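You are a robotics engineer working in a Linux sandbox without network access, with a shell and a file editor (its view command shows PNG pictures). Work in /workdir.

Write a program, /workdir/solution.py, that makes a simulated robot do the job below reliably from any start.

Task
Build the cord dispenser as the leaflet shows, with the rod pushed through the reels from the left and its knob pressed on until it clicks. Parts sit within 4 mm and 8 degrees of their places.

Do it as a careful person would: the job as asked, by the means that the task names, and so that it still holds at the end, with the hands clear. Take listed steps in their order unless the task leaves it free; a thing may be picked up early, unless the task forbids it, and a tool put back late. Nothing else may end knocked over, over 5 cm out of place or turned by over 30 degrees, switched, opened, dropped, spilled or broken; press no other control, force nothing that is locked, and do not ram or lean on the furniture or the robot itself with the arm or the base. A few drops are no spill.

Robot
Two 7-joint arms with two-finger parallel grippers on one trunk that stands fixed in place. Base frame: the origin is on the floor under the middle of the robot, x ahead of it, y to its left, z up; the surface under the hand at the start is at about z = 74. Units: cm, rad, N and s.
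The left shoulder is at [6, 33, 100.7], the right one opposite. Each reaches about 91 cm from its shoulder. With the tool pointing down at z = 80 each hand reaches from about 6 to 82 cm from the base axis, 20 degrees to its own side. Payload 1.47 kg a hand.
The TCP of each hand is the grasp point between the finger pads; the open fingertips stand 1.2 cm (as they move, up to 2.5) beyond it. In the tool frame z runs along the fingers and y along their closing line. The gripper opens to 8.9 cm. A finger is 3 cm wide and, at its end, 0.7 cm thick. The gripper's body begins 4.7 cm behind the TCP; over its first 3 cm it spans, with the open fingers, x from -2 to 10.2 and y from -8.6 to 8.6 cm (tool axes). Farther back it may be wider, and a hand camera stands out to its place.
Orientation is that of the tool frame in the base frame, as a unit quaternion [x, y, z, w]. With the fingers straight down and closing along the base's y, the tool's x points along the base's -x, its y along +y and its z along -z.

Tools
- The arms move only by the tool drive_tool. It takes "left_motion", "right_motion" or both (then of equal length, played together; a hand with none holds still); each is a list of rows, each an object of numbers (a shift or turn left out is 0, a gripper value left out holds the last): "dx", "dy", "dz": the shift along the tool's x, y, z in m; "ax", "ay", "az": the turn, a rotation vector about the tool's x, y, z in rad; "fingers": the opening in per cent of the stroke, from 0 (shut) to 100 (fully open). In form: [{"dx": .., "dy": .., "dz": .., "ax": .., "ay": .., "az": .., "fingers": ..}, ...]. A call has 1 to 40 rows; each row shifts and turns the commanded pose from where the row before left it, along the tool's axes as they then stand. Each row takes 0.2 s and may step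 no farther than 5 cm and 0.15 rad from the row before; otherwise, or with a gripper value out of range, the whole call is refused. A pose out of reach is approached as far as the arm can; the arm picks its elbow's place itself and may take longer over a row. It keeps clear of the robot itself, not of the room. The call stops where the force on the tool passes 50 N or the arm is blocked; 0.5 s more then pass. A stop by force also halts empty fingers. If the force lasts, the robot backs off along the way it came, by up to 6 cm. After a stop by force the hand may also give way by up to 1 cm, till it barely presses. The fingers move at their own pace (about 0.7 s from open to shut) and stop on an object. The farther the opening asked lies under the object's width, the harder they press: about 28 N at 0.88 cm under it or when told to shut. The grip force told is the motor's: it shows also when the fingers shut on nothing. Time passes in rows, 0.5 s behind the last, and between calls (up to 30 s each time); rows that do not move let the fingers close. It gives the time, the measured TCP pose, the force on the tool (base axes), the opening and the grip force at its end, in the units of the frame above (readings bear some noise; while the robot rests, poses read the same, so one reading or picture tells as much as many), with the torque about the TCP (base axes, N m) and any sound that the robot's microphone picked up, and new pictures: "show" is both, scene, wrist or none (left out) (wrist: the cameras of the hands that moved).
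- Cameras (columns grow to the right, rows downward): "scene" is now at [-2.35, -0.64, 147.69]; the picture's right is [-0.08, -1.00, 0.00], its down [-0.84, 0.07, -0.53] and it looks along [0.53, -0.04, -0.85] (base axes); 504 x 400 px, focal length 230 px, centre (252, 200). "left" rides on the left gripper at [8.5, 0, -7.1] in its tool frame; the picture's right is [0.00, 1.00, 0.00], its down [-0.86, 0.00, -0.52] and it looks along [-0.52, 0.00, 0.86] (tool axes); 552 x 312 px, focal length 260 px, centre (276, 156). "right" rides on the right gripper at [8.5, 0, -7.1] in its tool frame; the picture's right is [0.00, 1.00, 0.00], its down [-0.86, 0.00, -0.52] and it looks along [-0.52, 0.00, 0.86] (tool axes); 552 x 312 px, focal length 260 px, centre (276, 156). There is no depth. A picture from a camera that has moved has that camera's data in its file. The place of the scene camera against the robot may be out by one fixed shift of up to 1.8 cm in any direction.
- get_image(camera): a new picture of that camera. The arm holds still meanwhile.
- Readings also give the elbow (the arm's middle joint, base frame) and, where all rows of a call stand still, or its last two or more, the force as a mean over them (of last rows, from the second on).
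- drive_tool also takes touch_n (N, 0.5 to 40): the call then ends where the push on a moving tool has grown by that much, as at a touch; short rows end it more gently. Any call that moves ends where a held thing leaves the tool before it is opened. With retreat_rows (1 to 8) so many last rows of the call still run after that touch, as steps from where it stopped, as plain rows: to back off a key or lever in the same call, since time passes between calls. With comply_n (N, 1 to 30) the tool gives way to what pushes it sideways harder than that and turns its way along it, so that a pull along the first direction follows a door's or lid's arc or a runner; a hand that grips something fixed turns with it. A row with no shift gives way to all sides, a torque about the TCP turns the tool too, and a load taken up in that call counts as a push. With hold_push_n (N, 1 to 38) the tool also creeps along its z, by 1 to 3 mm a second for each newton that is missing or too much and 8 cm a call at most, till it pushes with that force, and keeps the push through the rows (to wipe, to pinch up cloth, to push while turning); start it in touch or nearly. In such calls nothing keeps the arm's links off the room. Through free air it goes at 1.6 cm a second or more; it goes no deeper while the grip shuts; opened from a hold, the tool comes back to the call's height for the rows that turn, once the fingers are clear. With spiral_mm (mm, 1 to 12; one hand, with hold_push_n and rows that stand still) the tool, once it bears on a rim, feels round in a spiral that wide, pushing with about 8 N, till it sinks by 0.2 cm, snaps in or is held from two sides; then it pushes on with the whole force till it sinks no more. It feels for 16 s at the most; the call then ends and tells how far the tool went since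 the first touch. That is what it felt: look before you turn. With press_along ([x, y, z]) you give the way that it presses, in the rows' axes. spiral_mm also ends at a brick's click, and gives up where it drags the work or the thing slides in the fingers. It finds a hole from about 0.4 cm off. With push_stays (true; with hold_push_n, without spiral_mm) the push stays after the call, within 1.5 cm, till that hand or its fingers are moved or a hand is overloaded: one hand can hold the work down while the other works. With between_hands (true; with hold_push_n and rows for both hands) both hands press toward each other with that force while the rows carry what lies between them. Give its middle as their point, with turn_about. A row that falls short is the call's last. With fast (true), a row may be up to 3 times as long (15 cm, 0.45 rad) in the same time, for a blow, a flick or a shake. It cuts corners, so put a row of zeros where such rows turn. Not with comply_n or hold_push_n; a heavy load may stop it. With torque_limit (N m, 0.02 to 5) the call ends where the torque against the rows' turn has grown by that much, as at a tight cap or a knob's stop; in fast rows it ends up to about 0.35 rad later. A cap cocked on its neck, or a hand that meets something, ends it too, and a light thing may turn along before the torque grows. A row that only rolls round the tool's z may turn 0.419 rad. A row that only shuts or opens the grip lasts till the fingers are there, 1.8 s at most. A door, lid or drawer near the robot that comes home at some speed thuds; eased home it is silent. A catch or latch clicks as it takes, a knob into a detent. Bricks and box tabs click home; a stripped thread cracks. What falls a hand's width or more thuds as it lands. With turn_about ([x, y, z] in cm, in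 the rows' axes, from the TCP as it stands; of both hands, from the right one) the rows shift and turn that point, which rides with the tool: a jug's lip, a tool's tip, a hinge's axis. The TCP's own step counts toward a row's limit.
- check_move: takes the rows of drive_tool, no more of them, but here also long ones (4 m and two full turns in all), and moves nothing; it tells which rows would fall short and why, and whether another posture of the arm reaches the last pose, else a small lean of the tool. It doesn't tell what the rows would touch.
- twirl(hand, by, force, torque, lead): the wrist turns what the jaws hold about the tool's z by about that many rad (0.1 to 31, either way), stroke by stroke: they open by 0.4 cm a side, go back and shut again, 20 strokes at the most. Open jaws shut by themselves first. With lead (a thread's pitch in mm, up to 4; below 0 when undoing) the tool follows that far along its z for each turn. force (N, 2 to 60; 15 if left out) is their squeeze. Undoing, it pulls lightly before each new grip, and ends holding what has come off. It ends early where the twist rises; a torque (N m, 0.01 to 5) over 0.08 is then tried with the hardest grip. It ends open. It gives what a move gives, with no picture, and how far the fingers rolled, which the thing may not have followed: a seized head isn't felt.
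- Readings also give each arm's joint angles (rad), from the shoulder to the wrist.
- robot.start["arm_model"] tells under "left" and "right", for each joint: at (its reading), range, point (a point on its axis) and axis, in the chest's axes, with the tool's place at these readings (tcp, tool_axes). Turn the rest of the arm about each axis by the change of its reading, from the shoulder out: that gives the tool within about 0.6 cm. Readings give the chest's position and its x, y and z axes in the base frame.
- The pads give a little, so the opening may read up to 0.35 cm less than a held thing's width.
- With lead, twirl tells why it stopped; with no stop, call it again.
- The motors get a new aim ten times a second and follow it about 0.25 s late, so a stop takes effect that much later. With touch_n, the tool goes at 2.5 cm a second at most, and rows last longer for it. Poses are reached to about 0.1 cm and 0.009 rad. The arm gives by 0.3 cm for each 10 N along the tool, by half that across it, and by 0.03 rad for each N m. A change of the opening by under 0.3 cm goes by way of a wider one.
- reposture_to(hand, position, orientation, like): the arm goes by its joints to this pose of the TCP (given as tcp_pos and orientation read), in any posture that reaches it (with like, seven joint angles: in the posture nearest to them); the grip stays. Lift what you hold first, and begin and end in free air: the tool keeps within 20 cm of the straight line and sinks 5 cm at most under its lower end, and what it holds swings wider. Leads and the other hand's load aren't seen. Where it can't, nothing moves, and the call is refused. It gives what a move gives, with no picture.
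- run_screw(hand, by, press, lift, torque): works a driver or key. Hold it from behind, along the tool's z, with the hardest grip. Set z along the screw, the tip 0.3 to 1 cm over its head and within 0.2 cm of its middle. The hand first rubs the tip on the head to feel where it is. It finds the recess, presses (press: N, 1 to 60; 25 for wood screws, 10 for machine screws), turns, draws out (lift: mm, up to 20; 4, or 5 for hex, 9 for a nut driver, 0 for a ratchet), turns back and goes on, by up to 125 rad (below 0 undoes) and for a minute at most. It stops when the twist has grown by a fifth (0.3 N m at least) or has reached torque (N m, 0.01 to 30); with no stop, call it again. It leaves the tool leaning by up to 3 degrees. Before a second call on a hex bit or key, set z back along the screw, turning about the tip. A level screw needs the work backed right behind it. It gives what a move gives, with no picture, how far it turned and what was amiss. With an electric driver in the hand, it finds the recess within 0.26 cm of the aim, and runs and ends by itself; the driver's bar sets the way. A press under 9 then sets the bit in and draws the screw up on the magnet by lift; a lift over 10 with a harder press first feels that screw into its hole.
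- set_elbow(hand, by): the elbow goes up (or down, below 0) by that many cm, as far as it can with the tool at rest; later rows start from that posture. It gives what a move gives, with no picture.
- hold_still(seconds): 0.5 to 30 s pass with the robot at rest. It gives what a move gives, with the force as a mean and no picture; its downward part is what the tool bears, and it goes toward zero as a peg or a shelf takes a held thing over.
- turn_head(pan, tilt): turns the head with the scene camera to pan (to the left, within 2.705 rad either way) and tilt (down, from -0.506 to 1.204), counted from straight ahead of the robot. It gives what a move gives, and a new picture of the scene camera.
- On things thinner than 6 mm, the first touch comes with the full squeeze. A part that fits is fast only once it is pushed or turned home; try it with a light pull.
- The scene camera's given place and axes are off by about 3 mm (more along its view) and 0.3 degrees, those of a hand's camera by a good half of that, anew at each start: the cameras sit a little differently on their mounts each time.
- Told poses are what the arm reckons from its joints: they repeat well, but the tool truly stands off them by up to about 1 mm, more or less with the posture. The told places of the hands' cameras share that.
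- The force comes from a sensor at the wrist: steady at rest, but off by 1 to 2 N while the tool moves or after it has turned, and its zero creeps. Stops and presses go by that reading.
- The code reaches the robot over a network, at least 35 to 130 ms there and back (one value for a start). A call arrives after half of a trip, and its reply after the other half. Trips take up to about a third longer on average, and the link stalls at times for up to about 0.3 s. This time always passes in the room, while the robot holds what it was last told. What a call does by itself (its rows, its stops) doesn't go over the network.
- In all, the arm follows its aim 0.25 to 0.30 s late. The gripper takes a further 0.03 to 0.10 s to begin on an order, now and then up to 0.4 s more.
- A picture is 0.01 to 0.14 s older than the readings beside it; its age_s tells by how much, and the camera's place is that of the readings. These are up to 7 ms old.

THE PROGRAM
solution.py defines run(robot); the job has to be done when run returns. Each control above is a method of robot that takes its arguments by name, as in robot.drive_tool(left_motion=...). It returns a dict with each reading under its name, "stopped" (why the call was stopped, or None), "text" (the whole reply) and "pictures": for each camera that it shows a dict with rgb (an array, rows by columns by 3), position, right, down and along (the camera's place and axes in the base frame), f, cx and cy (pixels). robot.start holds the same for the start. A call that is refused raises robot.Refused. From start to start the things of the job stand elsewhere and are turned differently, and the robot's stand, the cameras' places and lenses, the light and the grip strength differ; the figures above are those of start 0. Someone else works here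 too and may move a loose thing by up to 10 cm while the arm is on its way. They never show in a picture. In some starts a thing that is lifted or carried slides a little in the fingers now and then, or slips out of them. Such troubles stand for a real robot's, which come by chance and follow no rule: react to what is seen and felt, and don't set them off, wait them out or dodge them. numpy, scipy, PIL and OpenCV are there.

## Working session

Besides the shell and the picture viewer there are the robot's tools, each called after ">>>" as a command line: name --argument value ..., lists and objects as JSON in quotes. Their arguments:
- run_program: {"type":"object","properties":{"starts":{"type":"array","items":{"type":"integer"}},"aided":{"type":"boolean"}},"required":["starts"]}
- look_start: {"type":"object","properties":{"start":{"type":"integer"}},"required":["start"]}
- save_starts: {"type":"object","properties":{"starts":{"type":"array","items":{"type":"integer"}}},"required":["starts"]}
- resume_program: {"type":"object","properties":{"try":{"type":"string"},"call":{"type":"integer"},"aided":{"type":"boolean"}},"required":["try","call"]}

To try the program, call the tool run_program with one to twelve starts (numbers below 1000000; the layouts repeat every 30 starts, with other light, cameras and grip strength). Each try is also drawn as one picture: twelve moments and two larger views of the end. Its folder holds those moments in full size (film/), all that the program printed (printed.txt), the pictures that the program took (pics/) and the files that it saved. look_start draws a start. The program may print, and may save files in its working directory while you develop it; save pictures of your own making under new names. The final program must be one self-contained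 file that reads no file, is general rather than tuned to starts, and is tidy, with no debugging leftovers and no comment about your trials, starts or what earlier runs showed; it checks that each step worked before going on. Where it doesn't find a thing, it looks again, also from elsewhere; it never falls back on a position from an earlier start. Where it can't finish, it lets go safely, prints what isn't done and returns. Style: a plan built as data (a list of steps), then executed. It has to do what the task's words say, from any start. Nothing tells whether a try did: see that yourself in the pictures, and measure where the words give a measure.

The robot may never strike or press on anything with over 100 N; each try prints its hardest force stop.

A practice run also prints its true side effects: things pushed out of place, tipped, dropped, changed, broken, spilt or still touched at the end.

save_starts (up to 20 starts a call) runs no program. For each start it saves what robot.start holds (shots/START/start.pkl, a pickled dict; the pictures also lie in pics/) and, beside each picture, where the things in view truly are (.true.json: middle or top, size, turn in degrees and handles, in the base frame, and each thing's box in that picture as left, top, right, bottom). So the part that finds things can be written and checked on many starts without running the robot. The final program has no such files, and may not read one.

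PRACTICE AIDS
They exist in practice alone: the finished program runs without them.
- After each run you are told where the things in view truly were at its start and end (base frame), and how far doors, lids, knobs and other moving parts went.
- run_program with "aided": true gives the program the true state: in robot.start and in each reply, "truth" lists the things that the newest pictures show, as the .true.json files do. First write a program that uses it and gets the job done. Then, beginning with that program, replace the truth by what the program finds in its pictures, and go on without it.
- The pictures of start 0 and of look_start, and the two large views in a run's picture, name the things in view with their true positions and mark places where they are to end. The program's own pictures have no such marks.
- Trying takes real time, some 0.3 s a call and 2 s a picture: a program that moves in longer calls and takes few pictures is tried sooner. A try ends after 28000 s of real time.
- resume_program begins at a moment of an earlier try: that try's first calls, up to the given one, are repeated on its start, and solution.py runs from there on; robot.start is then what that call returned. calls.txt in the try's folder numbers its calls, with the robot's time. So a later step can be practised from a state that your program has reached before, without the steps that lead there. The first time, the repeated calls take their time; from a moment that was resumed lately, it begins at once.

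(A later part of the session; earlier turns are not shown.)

```bash
cd /workdir; cat dev/src/7_hands.py
```

```text
# ---------------------------------------------------------------- moving and looking

CRUISE, SKIM = TABLE + 9.5, TABLE + 3.4
HOVER = 8.0
DETOURS = ((0, 0, 0), (5, 0, 0), (0, 6, 0), (10, 0, 0), (0, 0, 8), (0, 13, 0), (16, 0, 0), (10, 0, 10))
PARKING = {"left": ((44, 22), (56, 21), (38, 21)), "right": ((36, -30), (34, -56))}
SEARCH_SPOTS = ((42, 14), (42, -16), (58, 14), (58, -16), (32, 8), (34, -12), (44, -36), (60, -34), (62, 0))


class Scout:
    """Moves the hands through free air and finds things with their cameras."""

    def __init__(self, robot):
        self.body = Body(robot)
        self.world = World(self.body)
        self.surveyed = False

    def loaded(self, arm, tool, opening=None):
        """The solids of a hand at this pose, with what it carries."""
        solids = [(tool, hand_blocks(round(opening or arm.opening, 1)))]
        for name, local in self.world.load(arm).items():
            solids.append((tool @ local, SHAPES[name].blocks))
        return solids

    def levels(self, arm, goal):
        """The heights that a hand may keep on its way: above everything if empty, else just above what is near.

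        The knob rolls far if it falls, so it stays close over the table where there is room.
        """
        held = list(self.world.load(arm))
        if not held:
            return [CRUISE]
        track = np.linspace(arm.aim[:2, 3], goal[:2, 3], 12)
        corners = corners_of(self.world.solids(held + ["leaflet"]))
        near = np.linalg.norm(corners[:, None, :2] - track, axis=2).min(1) < SHAPES[held[0]].radius + 9
        return [SKIM] * ("knob" in held) + [1.5 + corners[near, 2].max(initial=TABLE)]

    def route(self, arm, goal, joints, opening):
        """Waypoints to the goal that pass over everything, the wrist turning the way that its joints allow.

        None if the other hand is in the way.
        """
        held, other, levels = list(self.world.load(arm)), self.body.other(arm), self.levels(arm, goal)
        count = int(len(levels) * max(gap(arm.aim, goal) / 5, np.abs(joints - arm.joints).max() / 0.3)) + 1
        shares = np.arange(count + 1) / count
        plain = [pose(blend(arm.aim, goal, s)[:3, 3], arm.chain(arm.joints + s * (joints - arm.joints))[0][:3, :3])
                 for s in shares]
        plain[0], plain[-1] = arm.aim, goal
        routes = []
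        for level, (inward, outward, up) in itertools.product(levels, DETOURS):
            tools, room, apart = [], 2.0, 2.0
            for share, tool in zip(shares, plain):
                aside = inward * unit((self.world.front + 6 - tool[0, 3], 6 * arm.side - tool[1, 3], 0.1))
                tool = pose((aside + (0, outward * arm.side, up)) * min(1, 2 * np.sin(PI * share))) @ tool
                tool = shift(z=max(0, level - lowest(self.loaded(arm, tool, opening)))) @ tool
                tools.append(tool)
                if share > 0:
                    solids = self.loaded(arm, tool, opening)
                    room = min(room, self.world.room(solids, held) + (share == 1))
                    apart = min(apart, separation(solids, self.loaded(other, other.tool)) - (share < 1))
            if apart > 0.3:
                routes.append((min(room, apart), tools))
                if min(room, apart) > 1.4:
                    break
        return max(routes, key=first)[1] if routes else None

    def travel(self, arm, goal, opening=None, firm=False):
        """Goes to a pose in free air and arrives with the elbow up. Unless firm, the other hand may be sent aside."""
        joints = arm.solve(goal)
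        if joints is None:
            raise Trouble(f"a pose is out of the {arm.name} hand's reach")
        if gap(arm.aim, goal) > 3 or np.abs(joints - arm.joints).max() > 0.5:
            route = self.route(arm, goal, joints, opening)
            if route is None and not firm:
                self.park(self.body.other(arm), goal)
                route = self.route(arm, goal, joints, opening)
            if route is None:
                raise Trouble("the hands are in each other's way")
            self.body.drive(arm, route, opening=opening)
            self.straighten(arm, route[-1])
        self.body.move(arm, goal, opening=opening, still=1)

    def straighten(self, arm, tool):
        """Brings an arm that has fallen short of a pose, or has let its elbow sink there, into the usual posture.

        Close over the table there is no room for the tool to swing: the elbow alone is raised, or else the hand.
        """
        joints, rise = arm.solve(tool), CRUISE - lowest(self.loaded(arm, tool))

        def astray(slack):
            return joints is not None and (np.abs(joints - arm.joints).max() > slack or gap(arm.tool, tool) > 1)

        if not astray(0.45):
            return
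        if rise > 4.5:
            with contextlib.suppress(Trouble):
                self.body.set_elbow(arm, joints)
            if not astray(0.8):
                return
            tool = shift(z=rise) @ tool
            self.body.drive(arm, [shift(z=rise) @ arm.aim])
        with contextlib.suppress(Trouble):
            self.body.reposture(arm, tool, joints)
        if gap(arm.tool, tool) > 2:
            raise Trouble(f"the {arm.name} hand did not get through")

    def descend(self, arm, goal, slack=0.0):
        """A straight move that backs off from an unexpected touch, unless that comes within slack of the goal."""
        start = arm.aim
        if self.body.drive(arm, [goal], step=0.5, still=1, touch_n=5)["stopped"]:
            if gap(arm.tool, goal) > slack:
                self.body.drive(arm, [start])
                raise Trouble(f"the {arm.name} hand met something on its way")
            self.body.drive(arm, [arm.aim @ shift(z=-0.15)])

    def park(self, arm, clear_of=None):
        """Takes a hand up to its own side, away from a pose if one is given."""
        spots = PARKING[arm.name]
        spot = spots[0] if clear_of is None else max(spots, key=lambda s: min(np.linalg.norm(clear_of[:2, 3] - s), 24))
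        goal = shift(*spot, TABLE + 24) @ turn(Z, -arm.side * PI / 2) @ DOWN
        if gap(arm.tool, goal) > 2:
            self.travel(arm, goal, None if self.world.load(arm) else STROKE, firm=True)

    def look(self, arm):
        return self.world.view(arm, self.body.robot.get_image(camera=arm.name)["pictures"][arm.name])

    def look_from(self, arm, tool):
        if self.world.room([(tool, hand_blocks(STROKE))]) < 1:
            raise Trouble(f"there is no room for the {arm.name} hand to look from")
        self.travel(arm, tool, STROKE)
        view = self.look(arm)
        self.world.observe(view)
        return view

    def free_arm(self, spot):
        """The empty hand that is better placed for a spot."""
        return min(self.body.arms, key=lambda arm: (bool(self.world.load(arm)), -arm.side * spot[1]))

    @staticmethod
    def overhead(arm, x, y):
        """The pose from which the camera looks straight down on the table round this point."""
        tool = shift(x + 3.6, y, TABLE + 27) @ DOWN @ turn(Y, 0.54)
        if arm.solve(tool) is None:
            tool = shift(x - 3.6, y, TABLE + 27) @ turn(Z, PI) @ DOWN @ turn(Y, 0.54)
        return tool

    def close_ups(self, arm, point, side):
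        """Up to two poses from which the camera sees a point from near by, if possible from this side and the other."""
        other = self.body.other(arm)
        tools, joints, other_hand = [], arm.joints, self.loaded(other, other.tool)
        for swing, lean in ((0, 0.45), (PI, 0.45), (PI / 2, 0.45), (-PI / 2, 0.45), (0, 0)):
            out, options = apply(turn(Z, side + swing) @ turn(Y, lean), Z), []
            for roll in SPINS[::3]:
                tool = frame(point + 23 * out, -out, roll[:3, 0]) @ inverse(arm.mount)
                hand = [(tool, hand_blocks(STROKE))]
                if tool[2, 2] < -0.7 and min(self.world.room(hand), separation(hand, other_hand)) > 2:
                    if (posture := arm.solve(tool)) is not None:
                        options.append((np.abs(posture - joints).sum(), tool, posture))
            if options and len(tools) < 2:
                _, tool, joints = min(options, key=first)
                tools.append(tool)
        return tools

    def survey(self):
        """Calibrates the hand cameras and finds what is on the table."""
        start, world = self.body.robot.start["pictures"], self.world
        for arm in self.body.arms:
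            arm.mount = camera_on_fingers([start[arm.name]], arm.opening)
        views = [world.view(arm, start[arm.name]) for arm in self.body.arms]
        for view in views:
            world.follow_all(view)
        if (leaflet := find_leaflet(views, world.solids())) is not None:
            world.put("leaflet", leaflet)
        middle, views = world.place("base")[0, 3] - 5 if world.known("base") else 44, []
        for arm in self.body.arms:
            self.travel(arm, self.overhead(arm, np.clip(middle, 38, 56), 17 if arm.side > 0 else -21), STROKE)
            picture = self.body.robot.get_image(camera=arm.name)["pictures"][arm.name]
            arm.mount = camera_on_fingers([start[arm.name], picture], arm.opening)
            views.append(world.view(arm, picture))
        world.confirm(views)
        self.surveyed = True
        for name in PARTS:
            self.find(name)

    def is_surveyed(self):
        return self.surveyed

    def find(self, name):
        """Looks over the table until the part's place is known: first in its usual stance, then in any attitude."""
        world, spots = self.world, list(SEARCH_SPOTS)
        if name in world.last_seen:
            last = apply(world.last_seen[name], SHAPES[name].middle)[:2]
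            spots = [last] + sorted(spots, key=lambda spot: np.linalg.norm(last - spot))
        for thorough, spot in itertools.product((True,) if name in world.fallen else (False, True), spots):
            if world.known(name):
                return
            arm, (x, y) = self.free_arm(spot), np.clip(spot, (32, -38), (62, 14))
            with contextlib.suppress(Trouble):
                asides = (-6, 6) if thorough else (0,)
                views = [self.look_from(arm, self.overhead(arm, x, y + aside)) for aside in asides]
                if thorough and not world.known(name):
                    self.hunt(name, views)
        if not world.known(name):
            raise Trouble(f"the {name} is nowhere to be seen")

    def hunt(self, name, views):
        """Seeks a part in any attitude in two views from afar, and makes sure of it from near by."""
        world = self.world
        hints = [world.last_seen[name]] if name in world.last_seen else []
        if world.known("base"):
            hints.append(world.place("base") @ PARTS[name].seat)
        score, place = world.locate(name, views, hints)
        if score < GONE:
            return
        middle = apply(place, SHAPES[name].paint_middle)
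        arm = self.free_arm(middle)
        if gap(self.body.other(arm).tool, place) < 30:
            self.park(self.body.other(arm), place)
        tools = self.close_ups(arm, middle, bearing(place))
        if len(tools) == 2:
            score, place = world.locate(name, [self.look_from(arm, tool) for tool in tools], hints + [place])
        if score > PLAUSIBLE:
            world.fallen.add(name)
            world.set_down(name, place)


# ---------------------------------------------------------------- picking, passing and putting down

# How a part gets into the base: the likeness in which the picker takes it, that grip and its opening,
# and the hand and grip that then seat it (None if it has to be put down first).
Way = collections.namedtuple("Way", "likeness picker pick opening fitter grip")
AWKWARD = 19
LEANS = (0, 0.4, -0.4, 0.75, -0.75)
DRAG = 4.0


def wide(grip):
    return min(grip.width + 2.2, STROKE)


class Hands(Scout):
    """Gets parts from where they lie into the right grip."""

    def __init__(self, robot):
        super().__init__(robot)
        self.grip, self.way, self.missed = {}, {}, collections.defaultdict(list)

    def pick_posture(self, arm, name, tool, width):
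        """What it costs to take a part with the tool at this pose, the opening for it and the wrist's angle.

        None where it can't be done.
        """
        if tool[2, 2] > -0.66 or lowest([(tool, hand_blocks(width))]) < TABLE + 0.05:
            return None
        for play in (2.2, 1.0):
            opening = min(width + play, STROKE)
            hands = [(tool @ shift(z=-back), hand_blocks(opening)) for back in (0, 2, 4, HOVER)]
            room = self.world.room(hands + [(tool, hand_blocks(width))], [name])
            if room > 0.08 and lowest(hands) > TABLE:
                break
        else:
            return None
        low, high = arm.solve(tool), arm.solve(tool @ shift(z=-HOVER))
        if low is None or high is None or np.abs(low - high).max() > 1:
            return None
        misses = sum(alike(tool, other, 1.5, 0.35) for other in self.missed[name])
        cost = 3 / (0.5 + min(room, 2.5)) + 2 * (2.2 - play) + 6 * (1 + tool[2, 2]) + 4 * abs(tool[2, 1]) + 4 * misses
        return cost + 0.2 * abs(low[6]) - 0.03 * arm.side * tool[1, 3], opening, low[6]

    def fit_posture(self, arm, name, grip, base):
        """What it costs to seat a part in this grip with the wrist and the camera on the arm's own side."""
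        tool = base @ PARTS[name].seat @ grip.tool
        if arm.side * tool[1, 2] > 0.2 or (arm.side * tool[1, 0] < -0.7 and name != "base"):
            return None
        joints = arm.solve(tool)
        room = self.world.room([(tool, hand_blocks(grip.width))], [name, "base"])
        return None if joints is None or room < 0.1 else (1 / min(room, 2.5) + 0.2 * abs(joints[6]), joints[6])

    def seating_ways(self, name, base):
        """Ways, with their costs, to get a part into a grip that seats it, by one hand or by both."""
        part, place = PARTS[name], self.world.place(name)
        for fitter, grip in itertools.product(self.body.arms, part.grips):
            fitting = self.fit_posture(fitter, name, grip, base)
            if fitting is None or self.world.load(fitter):
                continue
            picks = [(fitter, grip)] + [(self.body.other(fitter), other) for other in part.helps
                                        if self.meeting_axes(fitter, grip, other) is not None]
            for (picker, pick), likeness in itertools.product(picks, part.likenesses):
                if picking := self.pick_posture(picker, name, place @ likeness @ pick.tool, pick.width):
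                    cost = picking[0] + fitting[0] + (0.2 * abs(picking[2] - fitting[1]) if picker is fitter else 4)
                    yield cost, Way(likeness, picker, pick, picking[1], fitter, grip)

    def loose_ways(self, name):
        """Ways, with their costs, to lift a part from an awkward place and put it down in the open."""
        shape, place = SHAPES[name], self.world.place(name)
< truncated lines 298-308 >
...               pick, = grips(start + depth * approach, approach, closing, width, [sense])
                if picking := self.pick_posture(arm, name, place @ pick.tool, width):
                    cost = picking[0] + self.settling(name, place, place @ pick.tool)[0]
                    cost += abs(aside) + shallowest - depth + 0.3 * np.linalg.norm(middle - shape.middle)
                    yield cost, Way(UPRIGHT, arm, pick, picking[1], None, None)
                    break

    def choose_way(self, name, base):
        """The best way to take a part, or None."""
        cost, way = min(self.seating_ways(name, base), key=first, default=(np.inf, None))
        if cost > AWKWARD:
            cost, way = min([(cost - 10, way), *self.loose_ways(name)], key=first)
        return way

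    def sight(self, name, view):
        """Measures a part that is about to be taken, and forgets it if the view shows that it is gone."""
        world = self.world
        if name not in world.observe(view) and world.known(name):
            if world.holder(name) is None:
                world.follow(name, view, 0.3)
            else:
                guess = world.place(name)
                if world.holder(name) == "rest":
                    guess = shift(z=TABLE + ON_REST[name][2, 3] - guess[2, 3]) @ guess
                score, place = world.fit(name, guess, [view], ON_TABLE * (0.1, 0.1, 0.3, 1, 1, 0.1))
                if score is not None and score > PLAUSIBLE:
                    world.put(name, place, world.holder(name))
                elif score is not None and score < GONE:
                    world.forget(name)
        if not world.known(name):
            raise Trouble(f"the {name} is not where it was")

    def close_on(self, arm, name, grip, opening):
        self.body.set_fingers(arm, 0)
        if not -0.75 < arm.opening - grip.width < 0.35:
            self.body.set_fingers(arm, opening)
            self.body.drive(arm, [arm.aim @ shift(z=-HOVER)])
            raise Trouble(f"the fingers did not close on the {name}")
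        self.world.things[name], self.grip[name] = (arm, inverse(grip.tool)), grip

    def hover_over(self, arm, name, tool, opening):
        """Takes a hand to just above this pose in a part's frame, and tells whether the part is still there."""
        thought = self.world.place(name)
        if gap(self.body.other(arm).tool, thought) < 24:
            self.park(self.body.other(arm), thought)
        self.travel(arm, thought @ tool @ shift(z=-HOVER), opening)
        self.sight(name, self.look(arm))
        return alike(self.world.place(name), thought, 1.2, 0.2)

    def pick(self, name, way):
        """Takes a part up, unless it turns out to lie elsewhere, so that the way has to be chosen anew."""
        arm, world, tool = way.picker, self.world, way.likeness @ way.pick.tool
        self.missed[name].append(world.place(name) @ tool)
        if not self.hover_over(arm, name, tool, way.opening):
            return
        goal = world.place(name) @ tool
        try:
            self.body.move(arm, goal @ shift(z=2 - HOVER))
            self.descend(arm, goal, 0.4)
            score, place = world.fit(name, world.place(name), [self.look(arm)])
            if score is not None and (score < GONE or not alike(place, world.place(name), 0.6, 0.15)):
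                self.body.move(arm, goal @ shift(z=-HOVER))
                raise Trouble(f"the {name} is not between the fingers")
            self.close_on(arm, name, way.pick, way.opening)
        except Trouble:
            world.forget(name)
            raise
        self.missed[name].pop()
        self.way[name] = way
        self.body.drive(arm, self.way_out(arm, name), step=1.0)

    def drag_free(self, name):
        """Draws a part that cannot be gripped where it lies into the open, with the shut fingertips pressed on it."""
        world, shape, place = self.world, SHAPES[name], self.world.place(name)
        middle, options = apply(place, shape.middle), []
        arm = self.free_arm(middle)

        def openness(pull):
            room = sum(world.room([(pose(share * pull) @ place, shape.blocks)], [name]) for share in (0.2, 0.5, 1))
            return room - 5 * (middle[0] + pull[0] < world.front)

        pull = pose(max((DRAG * spin[:3, 0] for spin in SPINS), key=openness))
        for spin in SPINS[::2]:
            tool = pose(middle + fingertip(0) * Z) @ spin @ DOWN
            tools = (shift(z=HOVER) @ tool, tool, pull @ tool)
            if all(arm.solve(each) is not None for each in tools):
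                options.append((world.room([(each, hand_blocks(0)) for each in tools], [name]), tool))
        room, tool = max(options, key=first, default=(0, None))
        if room < 0.2 or name == "base":
            world.forget(name)
            raise Trouble(f"there is no way to take hold of the {name}")
        if self.hover_over(arm, name, inverse(place) @ tool, 0):
            world.forget(name)
            if self.body.drive(arm, [tool], step=0.4, touch_n=3)["stopped"]:
                self.body.drive(arm, [pull @ arm.aim], step=0.4, hold_push_n=3)
            self.body.move(arm, shift(z=HOVER) @ arm.aim, step=2)

    def way_out(self, arm, name):
        """Waypoints that lift a part clear; the rod is first drawn out of the base if its tip is in there."""
        tool, world = arm.aim, self.world
        if name == "rod" and world.known("base"):
            x, y, z = apply(inverse(world.place("base")) @ world.place(name), ROD_LENGTH * Z)
            if abs(x) < WALL_X + 0.3 and np.hypot(y - AXLE_Y, z - AXLE_Z) < 1.3:
                tool = pose(-(x + WALL_X + 0.8) * world.place(name)[:3, 2]) @ tool
        return [tool, shift(z=2.5) @ tool]

    def holds(self, arm, name):
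        return -0.75 < arm.opening - self.grip[name].width < 0.35

    def check_held(self, arm, name, views):
        """Measures how a part sits in the fingers. One view shows whether it has slid, two show where it is."""
        world, before, middle = self.world, self.world.place(name), SHAPES[name].middle
        if not self.holds(arm, name):
            raise Trouble(f"the {name} has slipped out")
        gripped, local = inverse(self.grip[name].tool), world.things[name][1]
        pitch = turn_between(UPRIGHT, local @ inverse(gripped))[1]
        centre = apply(local, middle)
        loose, swings = (UNTURNED, (0,)) if name == "rod" else (IN_FINGERS, (-0.15, 0, 0.15))

        def tried(x, z, swing, spread=loose):
            axes = turn(Y, pitch + swing) @ gripped
            at = centre + (x, 0, z)
            at[1] = apply(gripped, middle)[1]
            guess = arm.tool @ pose(at - apply(axes, middle)) @ axes
            score, place = world.fit(name, guess, views, spread, arm.tool[:3, :3], (3, 2, 1.5))
            change = np.linalg.norm(apply(place, middle) - apply(before, middle))
            return (score or 0) - 0.04 * change - 0.1 * angle(before, place), place

        score, place = tried(0, 0, 0, loose if len(views) > 1 else AT_REST)
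        if score < SURE or not alike(place, before, 0.15, 0.025):
            starts = itertools.product((-0.8, -0.4, 0, 0.4, 0.8), (-0.8, -0.4, 0, 0.4, 0.8, 1.3), swings)
            score, place = max((tried(*start) for start in starts), key=first)
        elif len(views) == 1:
            return
        if score < GONE:
            raise Trouble(f"the {name} is not seen in the fingers")
        world.put(name, place, arm)

    @staticmethod
    def meeting_axes(taker, taking, giving):
        """The part's turn at which two hands in these grips lean toward each other; None if they would clash."""
        if separation([(taking.tool, hand_blocks(wide(taking)))], [(giving.tool, hand_blocks(wide(giving)))]) < 0.1:
            return None
        a, b = taking.tool[:3, 2], giving.tool[:3, 2]
        down, left = unit(a + b), unit(b - a) * taker.side
        return turn(X, 0.26 * taker.side) @ inverse(pose(axes=np.column_stack([np.cross(left, -down), left, -down])))

    def meeting_place(self, name, way):
        """A low place over a free patch of the table, beside the base, where both hands can hold the part."""
        axes, base = self.meeting_axes(way.fitter, way.grip, way.pick), self.world.place("base")
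        near = np.array([min(base[0, 3], 56), base[1, 3] - 16 * way.fitter.side])
        spots = self.world.open_spots(name, near, 6)[:60]
        for height, spot in itertools.product((9, 11, 14, 17, 20), spots):
            place = shift(*spot, TABLE + height) @ axes
            holds = ((way.picker, place @ way.pick.tool), (way.fitter, place @ way.grip.tool))
            poses = [(arm, tool @ shift(z=back)) for arm, tool in holds for back in (0, -HOVER)]
            hands = [(tool, hand_blocks(STROKE)) for _, tool in poses]
            if (lowest(hands) > TABLE + 4 and self.world.room(hands, [name]) > 2.5
                    and all(arm.solve(tool) is not None for arm, tool in poses)):
                return place
        raise Trouble(f"there is no room to pass the {name} on")

    def pass_on(self, name, way):
        """Hands a part over in the air."""
        giver, taker, world = way.picker, way.fitter, self.world
        self.travel(giver, self.meeting_place(name, way) @ way.pick.tool)
        self.check_held(giver, name, [self.look(giver)])
        self.travel(taker, world.place(name) @ way.grip.tool @ shift(z=-HOVER), wide(way.grip), firm=True)
        for back in (-3.0, 0.0):
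            score, place = world.fit(name, world.place(name), [self.look(taker)], LOOSE * 0.3)
            if (score or 0) < PLAUSIBLE:
                self.body.move(taker, taker.aim @ shift(z=-4))
                raise Trouble(f"the {taker.name} hand does not see the {name}")
            world.put(name, place, giver)
            self.descend(taker, place @ way.grip.tool @ shift(z=back))
        self.close_on(taker, name, way.grip, wide(way.grip))
        self.body.set_fingers(giver, wide(way.pick))
        self.body.move(giver, giver.aim @ shift(z=-HOVER))

    def settling(self, name, place, tool):
        """To settle a part that is held like this in a stance: the cost, the hand's turn and the whole turn."""
        shape, options = SHAPES[name], []
        hand = corners_of([(tool, hand_blocks(2.0))])
        for (rank, stance), likeness in itertools.product(enumerate(shape.stances), PARTS[name].likenesses):
            up = place[:3, :3] @ (stance @ inverse(likeness))[2, :3]
            axis, swing = unit(np.cross(up, Z) + 1e-9), np.arccos(np.clip(up[2], -1, 1))
            for share in (1, 0.8, 0.6, 0.4, 0):
                spin = turn(axis, share * swing)
                depth = apply(spin @ place, shape.corners)[:, 2].min() - apply(spin, hand)[:, 2].min()
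                awkward = (spin @ tool)[2, 2] > -0.64 or depth > 0.6
                options.append((1.5 * rank + swing + 6 * (1 - share) * swing + 20 * awkward, spin, turn(axis, swing)))
                if not awkward:
                    break
        return min(options, key=first)

    def seats_from(self, name, place):
        """Whether the held part could be taken in a grip that seats it, if it lay at this pose."""
        world, held = self.world, self.world.things[name]
        world.put(name, place)
        handy = world.known("base") and any(cost < AWKWARD for cost, _ in self.seating_ways(name, world.place("base")))
        world.things[name] = held
        return handy

    def resting_goal(self, arm, name):
        """The tool's pose that lays its part down in the open, if possible so that it is handy to take again."""
        world, shape, place, goals = self.world, SHAPES[name], self.world.place(name), []
        _, spin, whole = self.settling(name, place, arm.tool)
        near = blend(place, world.place("base"), 0.4) if world.known("base") else place
        spots = world.open_spots(name, near[:3, 3], shape.radius + 4)[:40]
        for spot, yaw in itertools.product(spots, (0, 1, -1, 2, -2, 3)):
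            goal = shape.laid(turn(Z, yaw) @ spin @ place, spot) @ inverse(world.things[name][1])
            goal = shift(z=TABLE - lowest(self.loaded(arm, goal))) @ goal
            if (len(goals) < 30 and world.room(self.loaded(arm, goal, wide(self.grip[name])), [name]) > 1.5
                    and all(arm.solve(shift(z=up) @ goal) is not None for up in (0, HOVER))):
                goals.append(goal)
                if self.seats_from(name, shape.laid(turn(Z, yaw) @ whole @ place, spot)):
                    return goal
        if not goals:
            raise Trouble(f"there is no room to put the {name} down")
        return goals[0]

    def put_down(self, name):
        """Puts a held part down in the open, to be looked for again."""
        world, arm = self.world, self.world.holder(name)
        goal = self.resting_goal(arm, name)
        self.travel(arm, shift(z=3) @ goal)
        self.body.drive(arm, [shift(z=-0.8) @ goal], step=0.3, touch_n=3)
        self.body.drive(arm, [shift(z=0.15) @ arm.aim])
        world.forget(name)
        self.body.set_fingers(arm, wide(self.grip[name]))
        self.body.move(arm, arm.aim @ shift(z=-HOVER), step=2)

    def fetch(self, name, base):
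        """Gets a part into a grip that seats it in the base at that pose, and gives the arm."""
        for _ in range(8):
            holder, way = self.world.holder(name), self.way.get(name)
            if not isinstance(holder, Arm):
                self.find(name)
                if way := self.choose_way(name, base):
                    self.pick(name, way)
                else:
                    self.drag_free(name)
            elif way.fitter is None:
                self.put_down(name)
            elif holder is not way.fitter:
                self.pass_on(name, way)
            else:
                return holder
        raise Trouble(f"the {name} could not be brought into the right grip")

    def let_go(self, arm, name, holder, spread=1.2):
        """Opens the fingers a little, leaves the part with its new holder and draws the hand back."""
        self.world.put(name, self.world.place(name), holder)
        self.body.set_fingers(arm, min(self.grip[name].width + spread, STROKE))
        self.body.move(arm, shift(z=HOVER) @ arm.aim, step=2.5, still=1)

    def recover(self, put_down):
        """After trouble: notes what the fingers have lost, lifts both hands clear and, if asked, empties them."""
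        for arm in self.body.arms:
            for name in self.world.load(arm):
                if not self.holds(arm, name):
                    self.world.forget(name)
        for arm in self.body.arms:
            rise = CRUISE - lowest(self.loaded(arm, arm.tool))
            if rise > 0.5 and gap(*[arm.tool for arm in self.body.arms]) > 12:
                self.body.drive(arm, [shift(z=rise) @ arm.aim], step=2)
        for arm in self.body.arms if put_down else ():
            for name in self.world.load(arm):
                self.put_down(name)
```

```bash
cd /workdir; sed -n 165,260p runs/035_start74/dev.log | cut -c1-220
```

```text
#85 t187.7 drive l n23 {} p[ 47.17   8.05 100.98] F[-1.3  0.8 -0.5] o8.88 g0.0 q3=0.30 q7=-2.63   
#86 t188.7 drive l n2 {} p[ 47.17   8.05 101.03] F[-1.3  0.5 -0.1] o8.88 g0.0 q3=0.30 q7=-2.62   
  view 27 left
    fit base 0.87 moved [0.03 0.04 0.02] err[ 0.04 -0.12  0.1 ]
#88 t191.3 drive l n4 {} p[ 47.13  19.94 101.06] F[-1.3  0.4  0. ] o8.88 g0.1 q3=0.24 q7=-2.86   
#89 t193.1 drive l n2 {} p[ 47.11  20.03 101.07] F[-1.3  0.7  0. ] o8.88 g0.2 q3=0.24 q7=-2.86   
  view 28 left
    fit base 0.84 moved [-0.03 -0.06 -0.02] err[ 0.01 -0.18  0.08]
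    search blue reel 0.70 at [ 29.11 -17.74  75.49] err[-0.09 -0.24 -0.01]
> hunt second divider
    locate second divider 0.77 at [37.92 27.24 74.21] up [-1.   -0.01  0.06] err[ 0.02 -0.06 -0.19] cpu 1.7
#91 t200.9 drive l n22 {} p[40.59 27.45 87.06] F[-0.4 -0.4 -0.7] o8.88 g0.0 q3=0.15 q7=-0.89   
#92 t201.9 drive l n2 {} p[40.59 27.44 87.05] F[-0.1 -0.4 -0.6] o8.88 g0.0 q3=0.15 q7=-0.89   
  view 29 left
#94 t208.6 drive l n27 {} p[34.76 27.26 87.02] F[-0.5 -0.3  0. ] o8.88 g0.0 q3=0.87 q7=2.43   
#95 t210.3 repos l n0 {} p[34.78 27.2  87.04] F[-0.7 -0.3 -0.3] o8.88 g0.1 q3=0.03 q7=2.89   
#96 t211.4 drive l n2 {} p[34.79 27.2  87.08] F[-0.7 -0.2 -0.3] o8.88 g0.0 q3=0.03 q7=2.89   
  view 30 left
    locate second divider 0.83 at [37.96 27.21 74.43] up [1.   0.01 0.04] err[ 0.06 -0.09  0.03] cpu 1.5
> fetch second divider
> choose_way second divider
  way left->right z[ 0.03 -0.02 -1.  ] w3.7 o5.9 cpu 0.2
> pick second divider
#98 t217.2 drive l n13 {} p[37.64 27.41 85.8 ] F[-0.3 -0.3 -0.3] o5.88 g0.1 q3=-0.36 q7=1.49   
#99 t218.2 drive l n2 {} p[37.59 27.4  84.68] F[-0.4 -0.3 -0.2] o5.88 g0.1 q3=-0.37 q7=1.49   
  view 31 left
    search comb 0.41 at [28.95  9.55 73.99] err[ 0.55  0.45 -0.01]
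    fit second divider 0.83 moved [-0.01 -0.08 -0.06] err[ 0.06 -0.13  0.01]
#101 t220.1 drive l n1 {} p[37.6  27.37 82.57] F[-0.3 -0.3 -0.4] o5.88 g0.1 q3=-0.38 q7=1.49   
#102 t223.5 drive l n14 {'touch_n': 5} p[37.89 27.2  76.65] F[-0.1 -0.1  0.1] o5.88 g0.0 q3=-0.40 q7=1.38   
  view 32 left
    fit second divider 0.82 moved [-0.04 -0.01 -0.06] rot [ 0.12  0.   -0.33] err[ 0.02 -0.15 -0.05]
#104 t225.1 drive l n2 {} p[37.91 27.2  76.67] F[0.1 0.1 0.2] o3.72 g27.5 q3=-0.40 q7=1.38   
#105 t226.5 drive l n4 {} p[37.88 27.22 79.18] F[-0.2  0.1 -0.6] o3.72 g28.0 q3=-0.39 q7=1.45   
> pass_on second divider
#106 t231.5 drive l n20 {} p[29.71 -5.1  85.74] F[-0.9  0.7 -0.8] o3.72 g28.0 q3=-0.81 q7=-1.05   
#107 t233.3 repos l n0 {} p[29.73 -5.02 85.72] F[-0.6  0.3 -0.8] o3.72 g27.6 q3=-0.81 q7=-1.05   
#108 t234.4 drive l n2 {} p[29.73 -5.03 85.72] F[-0.6  0.6 -0.7] o3.72 g28.2 q3=-0.81 q7=-1.05   
  view 33 left
    held1 second divider [0.88] first 0.87 n91 moved [ 0.01  0.02 -0.  ] nominal+ [ 0.01  0.02 -0.  ] rot [1.18 0.92 0.07] err[-0.06 -0.04  0.04]
#110 t237.7 drive r n5 {} p[ 29.73 -12.29  93.64] F[-0.1 -0.6 -0.7] o7.89 g0.1 q3=0.13 q7=1.52   
#111 t238.8 drive r n2 {} p[ 29.75 -12.42  93.64] F[-0.1 -0.5 -0.7] o7.89 g0.0 q3=0.13 q7=1.52   
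  view 34 right
    fit second divider 0.83 moved [ 0.04  0.42 -0.21] rot [ 0.97  0.73 -1.16] err[ 0.05  0.34 -0.16]
#113 t242.0 drive r n12 {'touch_n': 5} p[29.71 -9.46 89.09] F[0.3 0.2 0.1] o7.89 g0.0 q3=0.20 q7=1.44   
  view 35 right
    fit second divider 0.82 moved [-0.01 -0.06  0.13] rot [0.44 0.09 0.4 ] err[ 0.05  0.26 -0.03]
#115 t244.2 drive r n7 {'touch_n': 5} p[29.73 -7.92 86.67] F[-0.2  0.2 -0.1] o7.89 g0.1 q3=0.22 q7=1.35   
#116 t245.6 drive r n2 {} p[29.77 -7.92 86.63] F[-0.1  0.6  1.4] o5.67 g27.8 q3=0.22 q7=1.35   
#117 t246.8 drive l n2 {} p[29.71 -5.04 85.68] F[-0.9  0.4 -1. ] o5.91 g0.1 q3=-0.81 q7=-1.05   
#118 t248.1 drive l n2 {} p[29.72  1.3  89.18] F[-0.8  0.4 -0.6] o5.91 g0.2 q3=-0.80 q7=-0.91 STOP row 2 (left hand): the arm was blocked (forearm on something outside); the comm  
!!! the left hand did not get through (stopped in row 2 (left hand): the arm was blocked (forearm on something outside); the commanded pose is now the measured one)
> recover
=== step 3 second divider in its slot (after call 118)
> fetch second divider
> line_up second divider
#119 t249.8 drive l n19 {} p[30.31  1.79 89.14] F[-0.6  0.7 -0.5] o8.88 g0.0 q3=-0.81 q7=-0.83 STOP row 3 (left hand): the arm was blocked (forearm on something outside); the comm  
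#120 t253.6 repos l n0 {} p[56.05 20.99 98.02] F[-0.5  0.   0.1] o8.88 g0.0 q3=-0.09 q7=1.79   
#121 t254.6 drive l n2 {} p[56.05 20.99 98.02] F[-0.3  0.1  0.1] o8.88 g0.1 q3=-0.09 q7=1.80   
#122 t257.1 drive r n9 {} p[41.84  5.78 86.94] F[-0.2  0.  -0.4] o5.67 g27.4 q3=0.28 q7=2.44   
#123 t258.1 drive r n2 {} p[41.83  5.75 86.95] F[ 0.  -0.2  0.1] o5.67 g27.8 q3=0.28 q7=2.44   
> watch second divider
#124 t260.6 drive l n9 {} p[37.92 16.65 91.52] F[-0.1  0.6  0. ] o8.88 g0.1 q3=0.05 q7=1.86   
#125 t261.6 drive l n2 {} p[37.93 16.66 91.48] F[-0.4  0.8 -0.1] o8.88 g0.1 q3=0.05 q7=1.85   
  view 36 right
  view 37 left
    fit base 0.75 moved [0.04 0.2  0.04] err[0.05 0.01 0.12]
    fit base 0.84 moved [ 0.06 -0.19  0.05] rot [0.04 0.02 0.19] err[ 0.11 -0.18  0.16]
    held2 second divider [0.78] first 0.78 n91 moved [ 0.15 -0.   -0.17] nominal+ [ 0.15 -0.   -0.17] rot [ 0.05  1.23 -0.38] err[0.02 0.09 0.01]
#128 t266.9 drive r n11 {'touch_n': 5} p[41.84  6.02 82.18] F[-0.1 -0.2 -0.2] o5.67 g27.7 q3=0.27 q7=2.45   
  view 38 right
  view 39 left
    fit base 0.7 moved [-0.04  0.02  0.01] err[0.02 0.04 0.13]
    fit base 0.86 moved [ 0.09 -0.22  0.04] rot [0.05 0.01 0.04] err[ 0.11 -0.19  0.16]
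    held2 second divider [0.82] first 0.82 n1 moved [0.   0.01 0.02] nominal+ [ 0.15  0.01 -0.16] rot [ 0.19  0.82 -0.41] err[0.02 0.11 0.02]
#131 t268.6 drive r n1 {} p[41.88  6.07 82.07] F[ 0.3  0.3 -0.1] o5.67 g27.0 q3=0.27 q7=2.46   
#132 t270.2 drive r n11 {'touch_n': 5} p[41.87  6.11 81.44] F[-0.1  0.  -0.1] o5.67 g27.1 q3=0.26 q7=2.46 STOP row 5 (right hand): touch asked; the   
    offset second divider [-0.04  0.07  1.59] rot [ 0.21 -0.04 -0.08]
#133 t273.2 drive r n3 {'hold_push_n': 8, 'spiral_mm': 3, 'press_along': [0.009958726987070055, -0.004102299467861154, 0.999941995765691]} p[41.85  6.11 79.81] F[-0.3  0.1  0.6] o5.67 g28.1 q3=0.25 q7=2.48 STOP row 3 (ri
    offset second divider [-0.02  0.08 -0.03] rot [ 0.53 -0.37  0.24]
> let_go second divider base
#134 t274.4 drive r n2 {} p[41.85  6.11 79.81] F[-0.1  0.   0.2] o6.93 g0.1 q3=0.25 q7=2.48   
#135 t276.0 drive r n5 {} p[41.87  6.16 87.81] F[ 0.1 -0.2  0.2] o6.93 g0.1 q3=0.27 q7=2.44   
> review second divider
  view 40 right
  view 41 left
    fit base 0.73 moved [ 0.02 -0.   -0.03] err[0.04 0.04 0.1 ]
    fit base 0.86 moved [ 0.07 -0.22  0.04] rot [ 0.05 -0.   -0.03] err[ 0.11 -0.18  0.14]
    reviewed second divider [0.82, 0.82] off [-0.06 -0.03 -0.08] err[-0.01  0.07 -0.02]
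=== step 4 red reel in the left bay (after call 137)
> fetch red reel
> choose_way red reel
  way left->right z[-0.  0. -1.] w5.6 o7.8 cpu 3.7
> pick red reel
#138 t286.7 drive r n27 {} p[ 33.89 -56.03  98.07] F[ 0.2  0.1 -0.1] o8.88 g0.1 q3=-0.60 q7=1.13   
#139 t288.3 repos r n0 {} p[ 33.96 -55.97  97.97] F[ 0.   0.2 -0.1] o8.88 g0.0 q3=0.00 q7=0.88   
```

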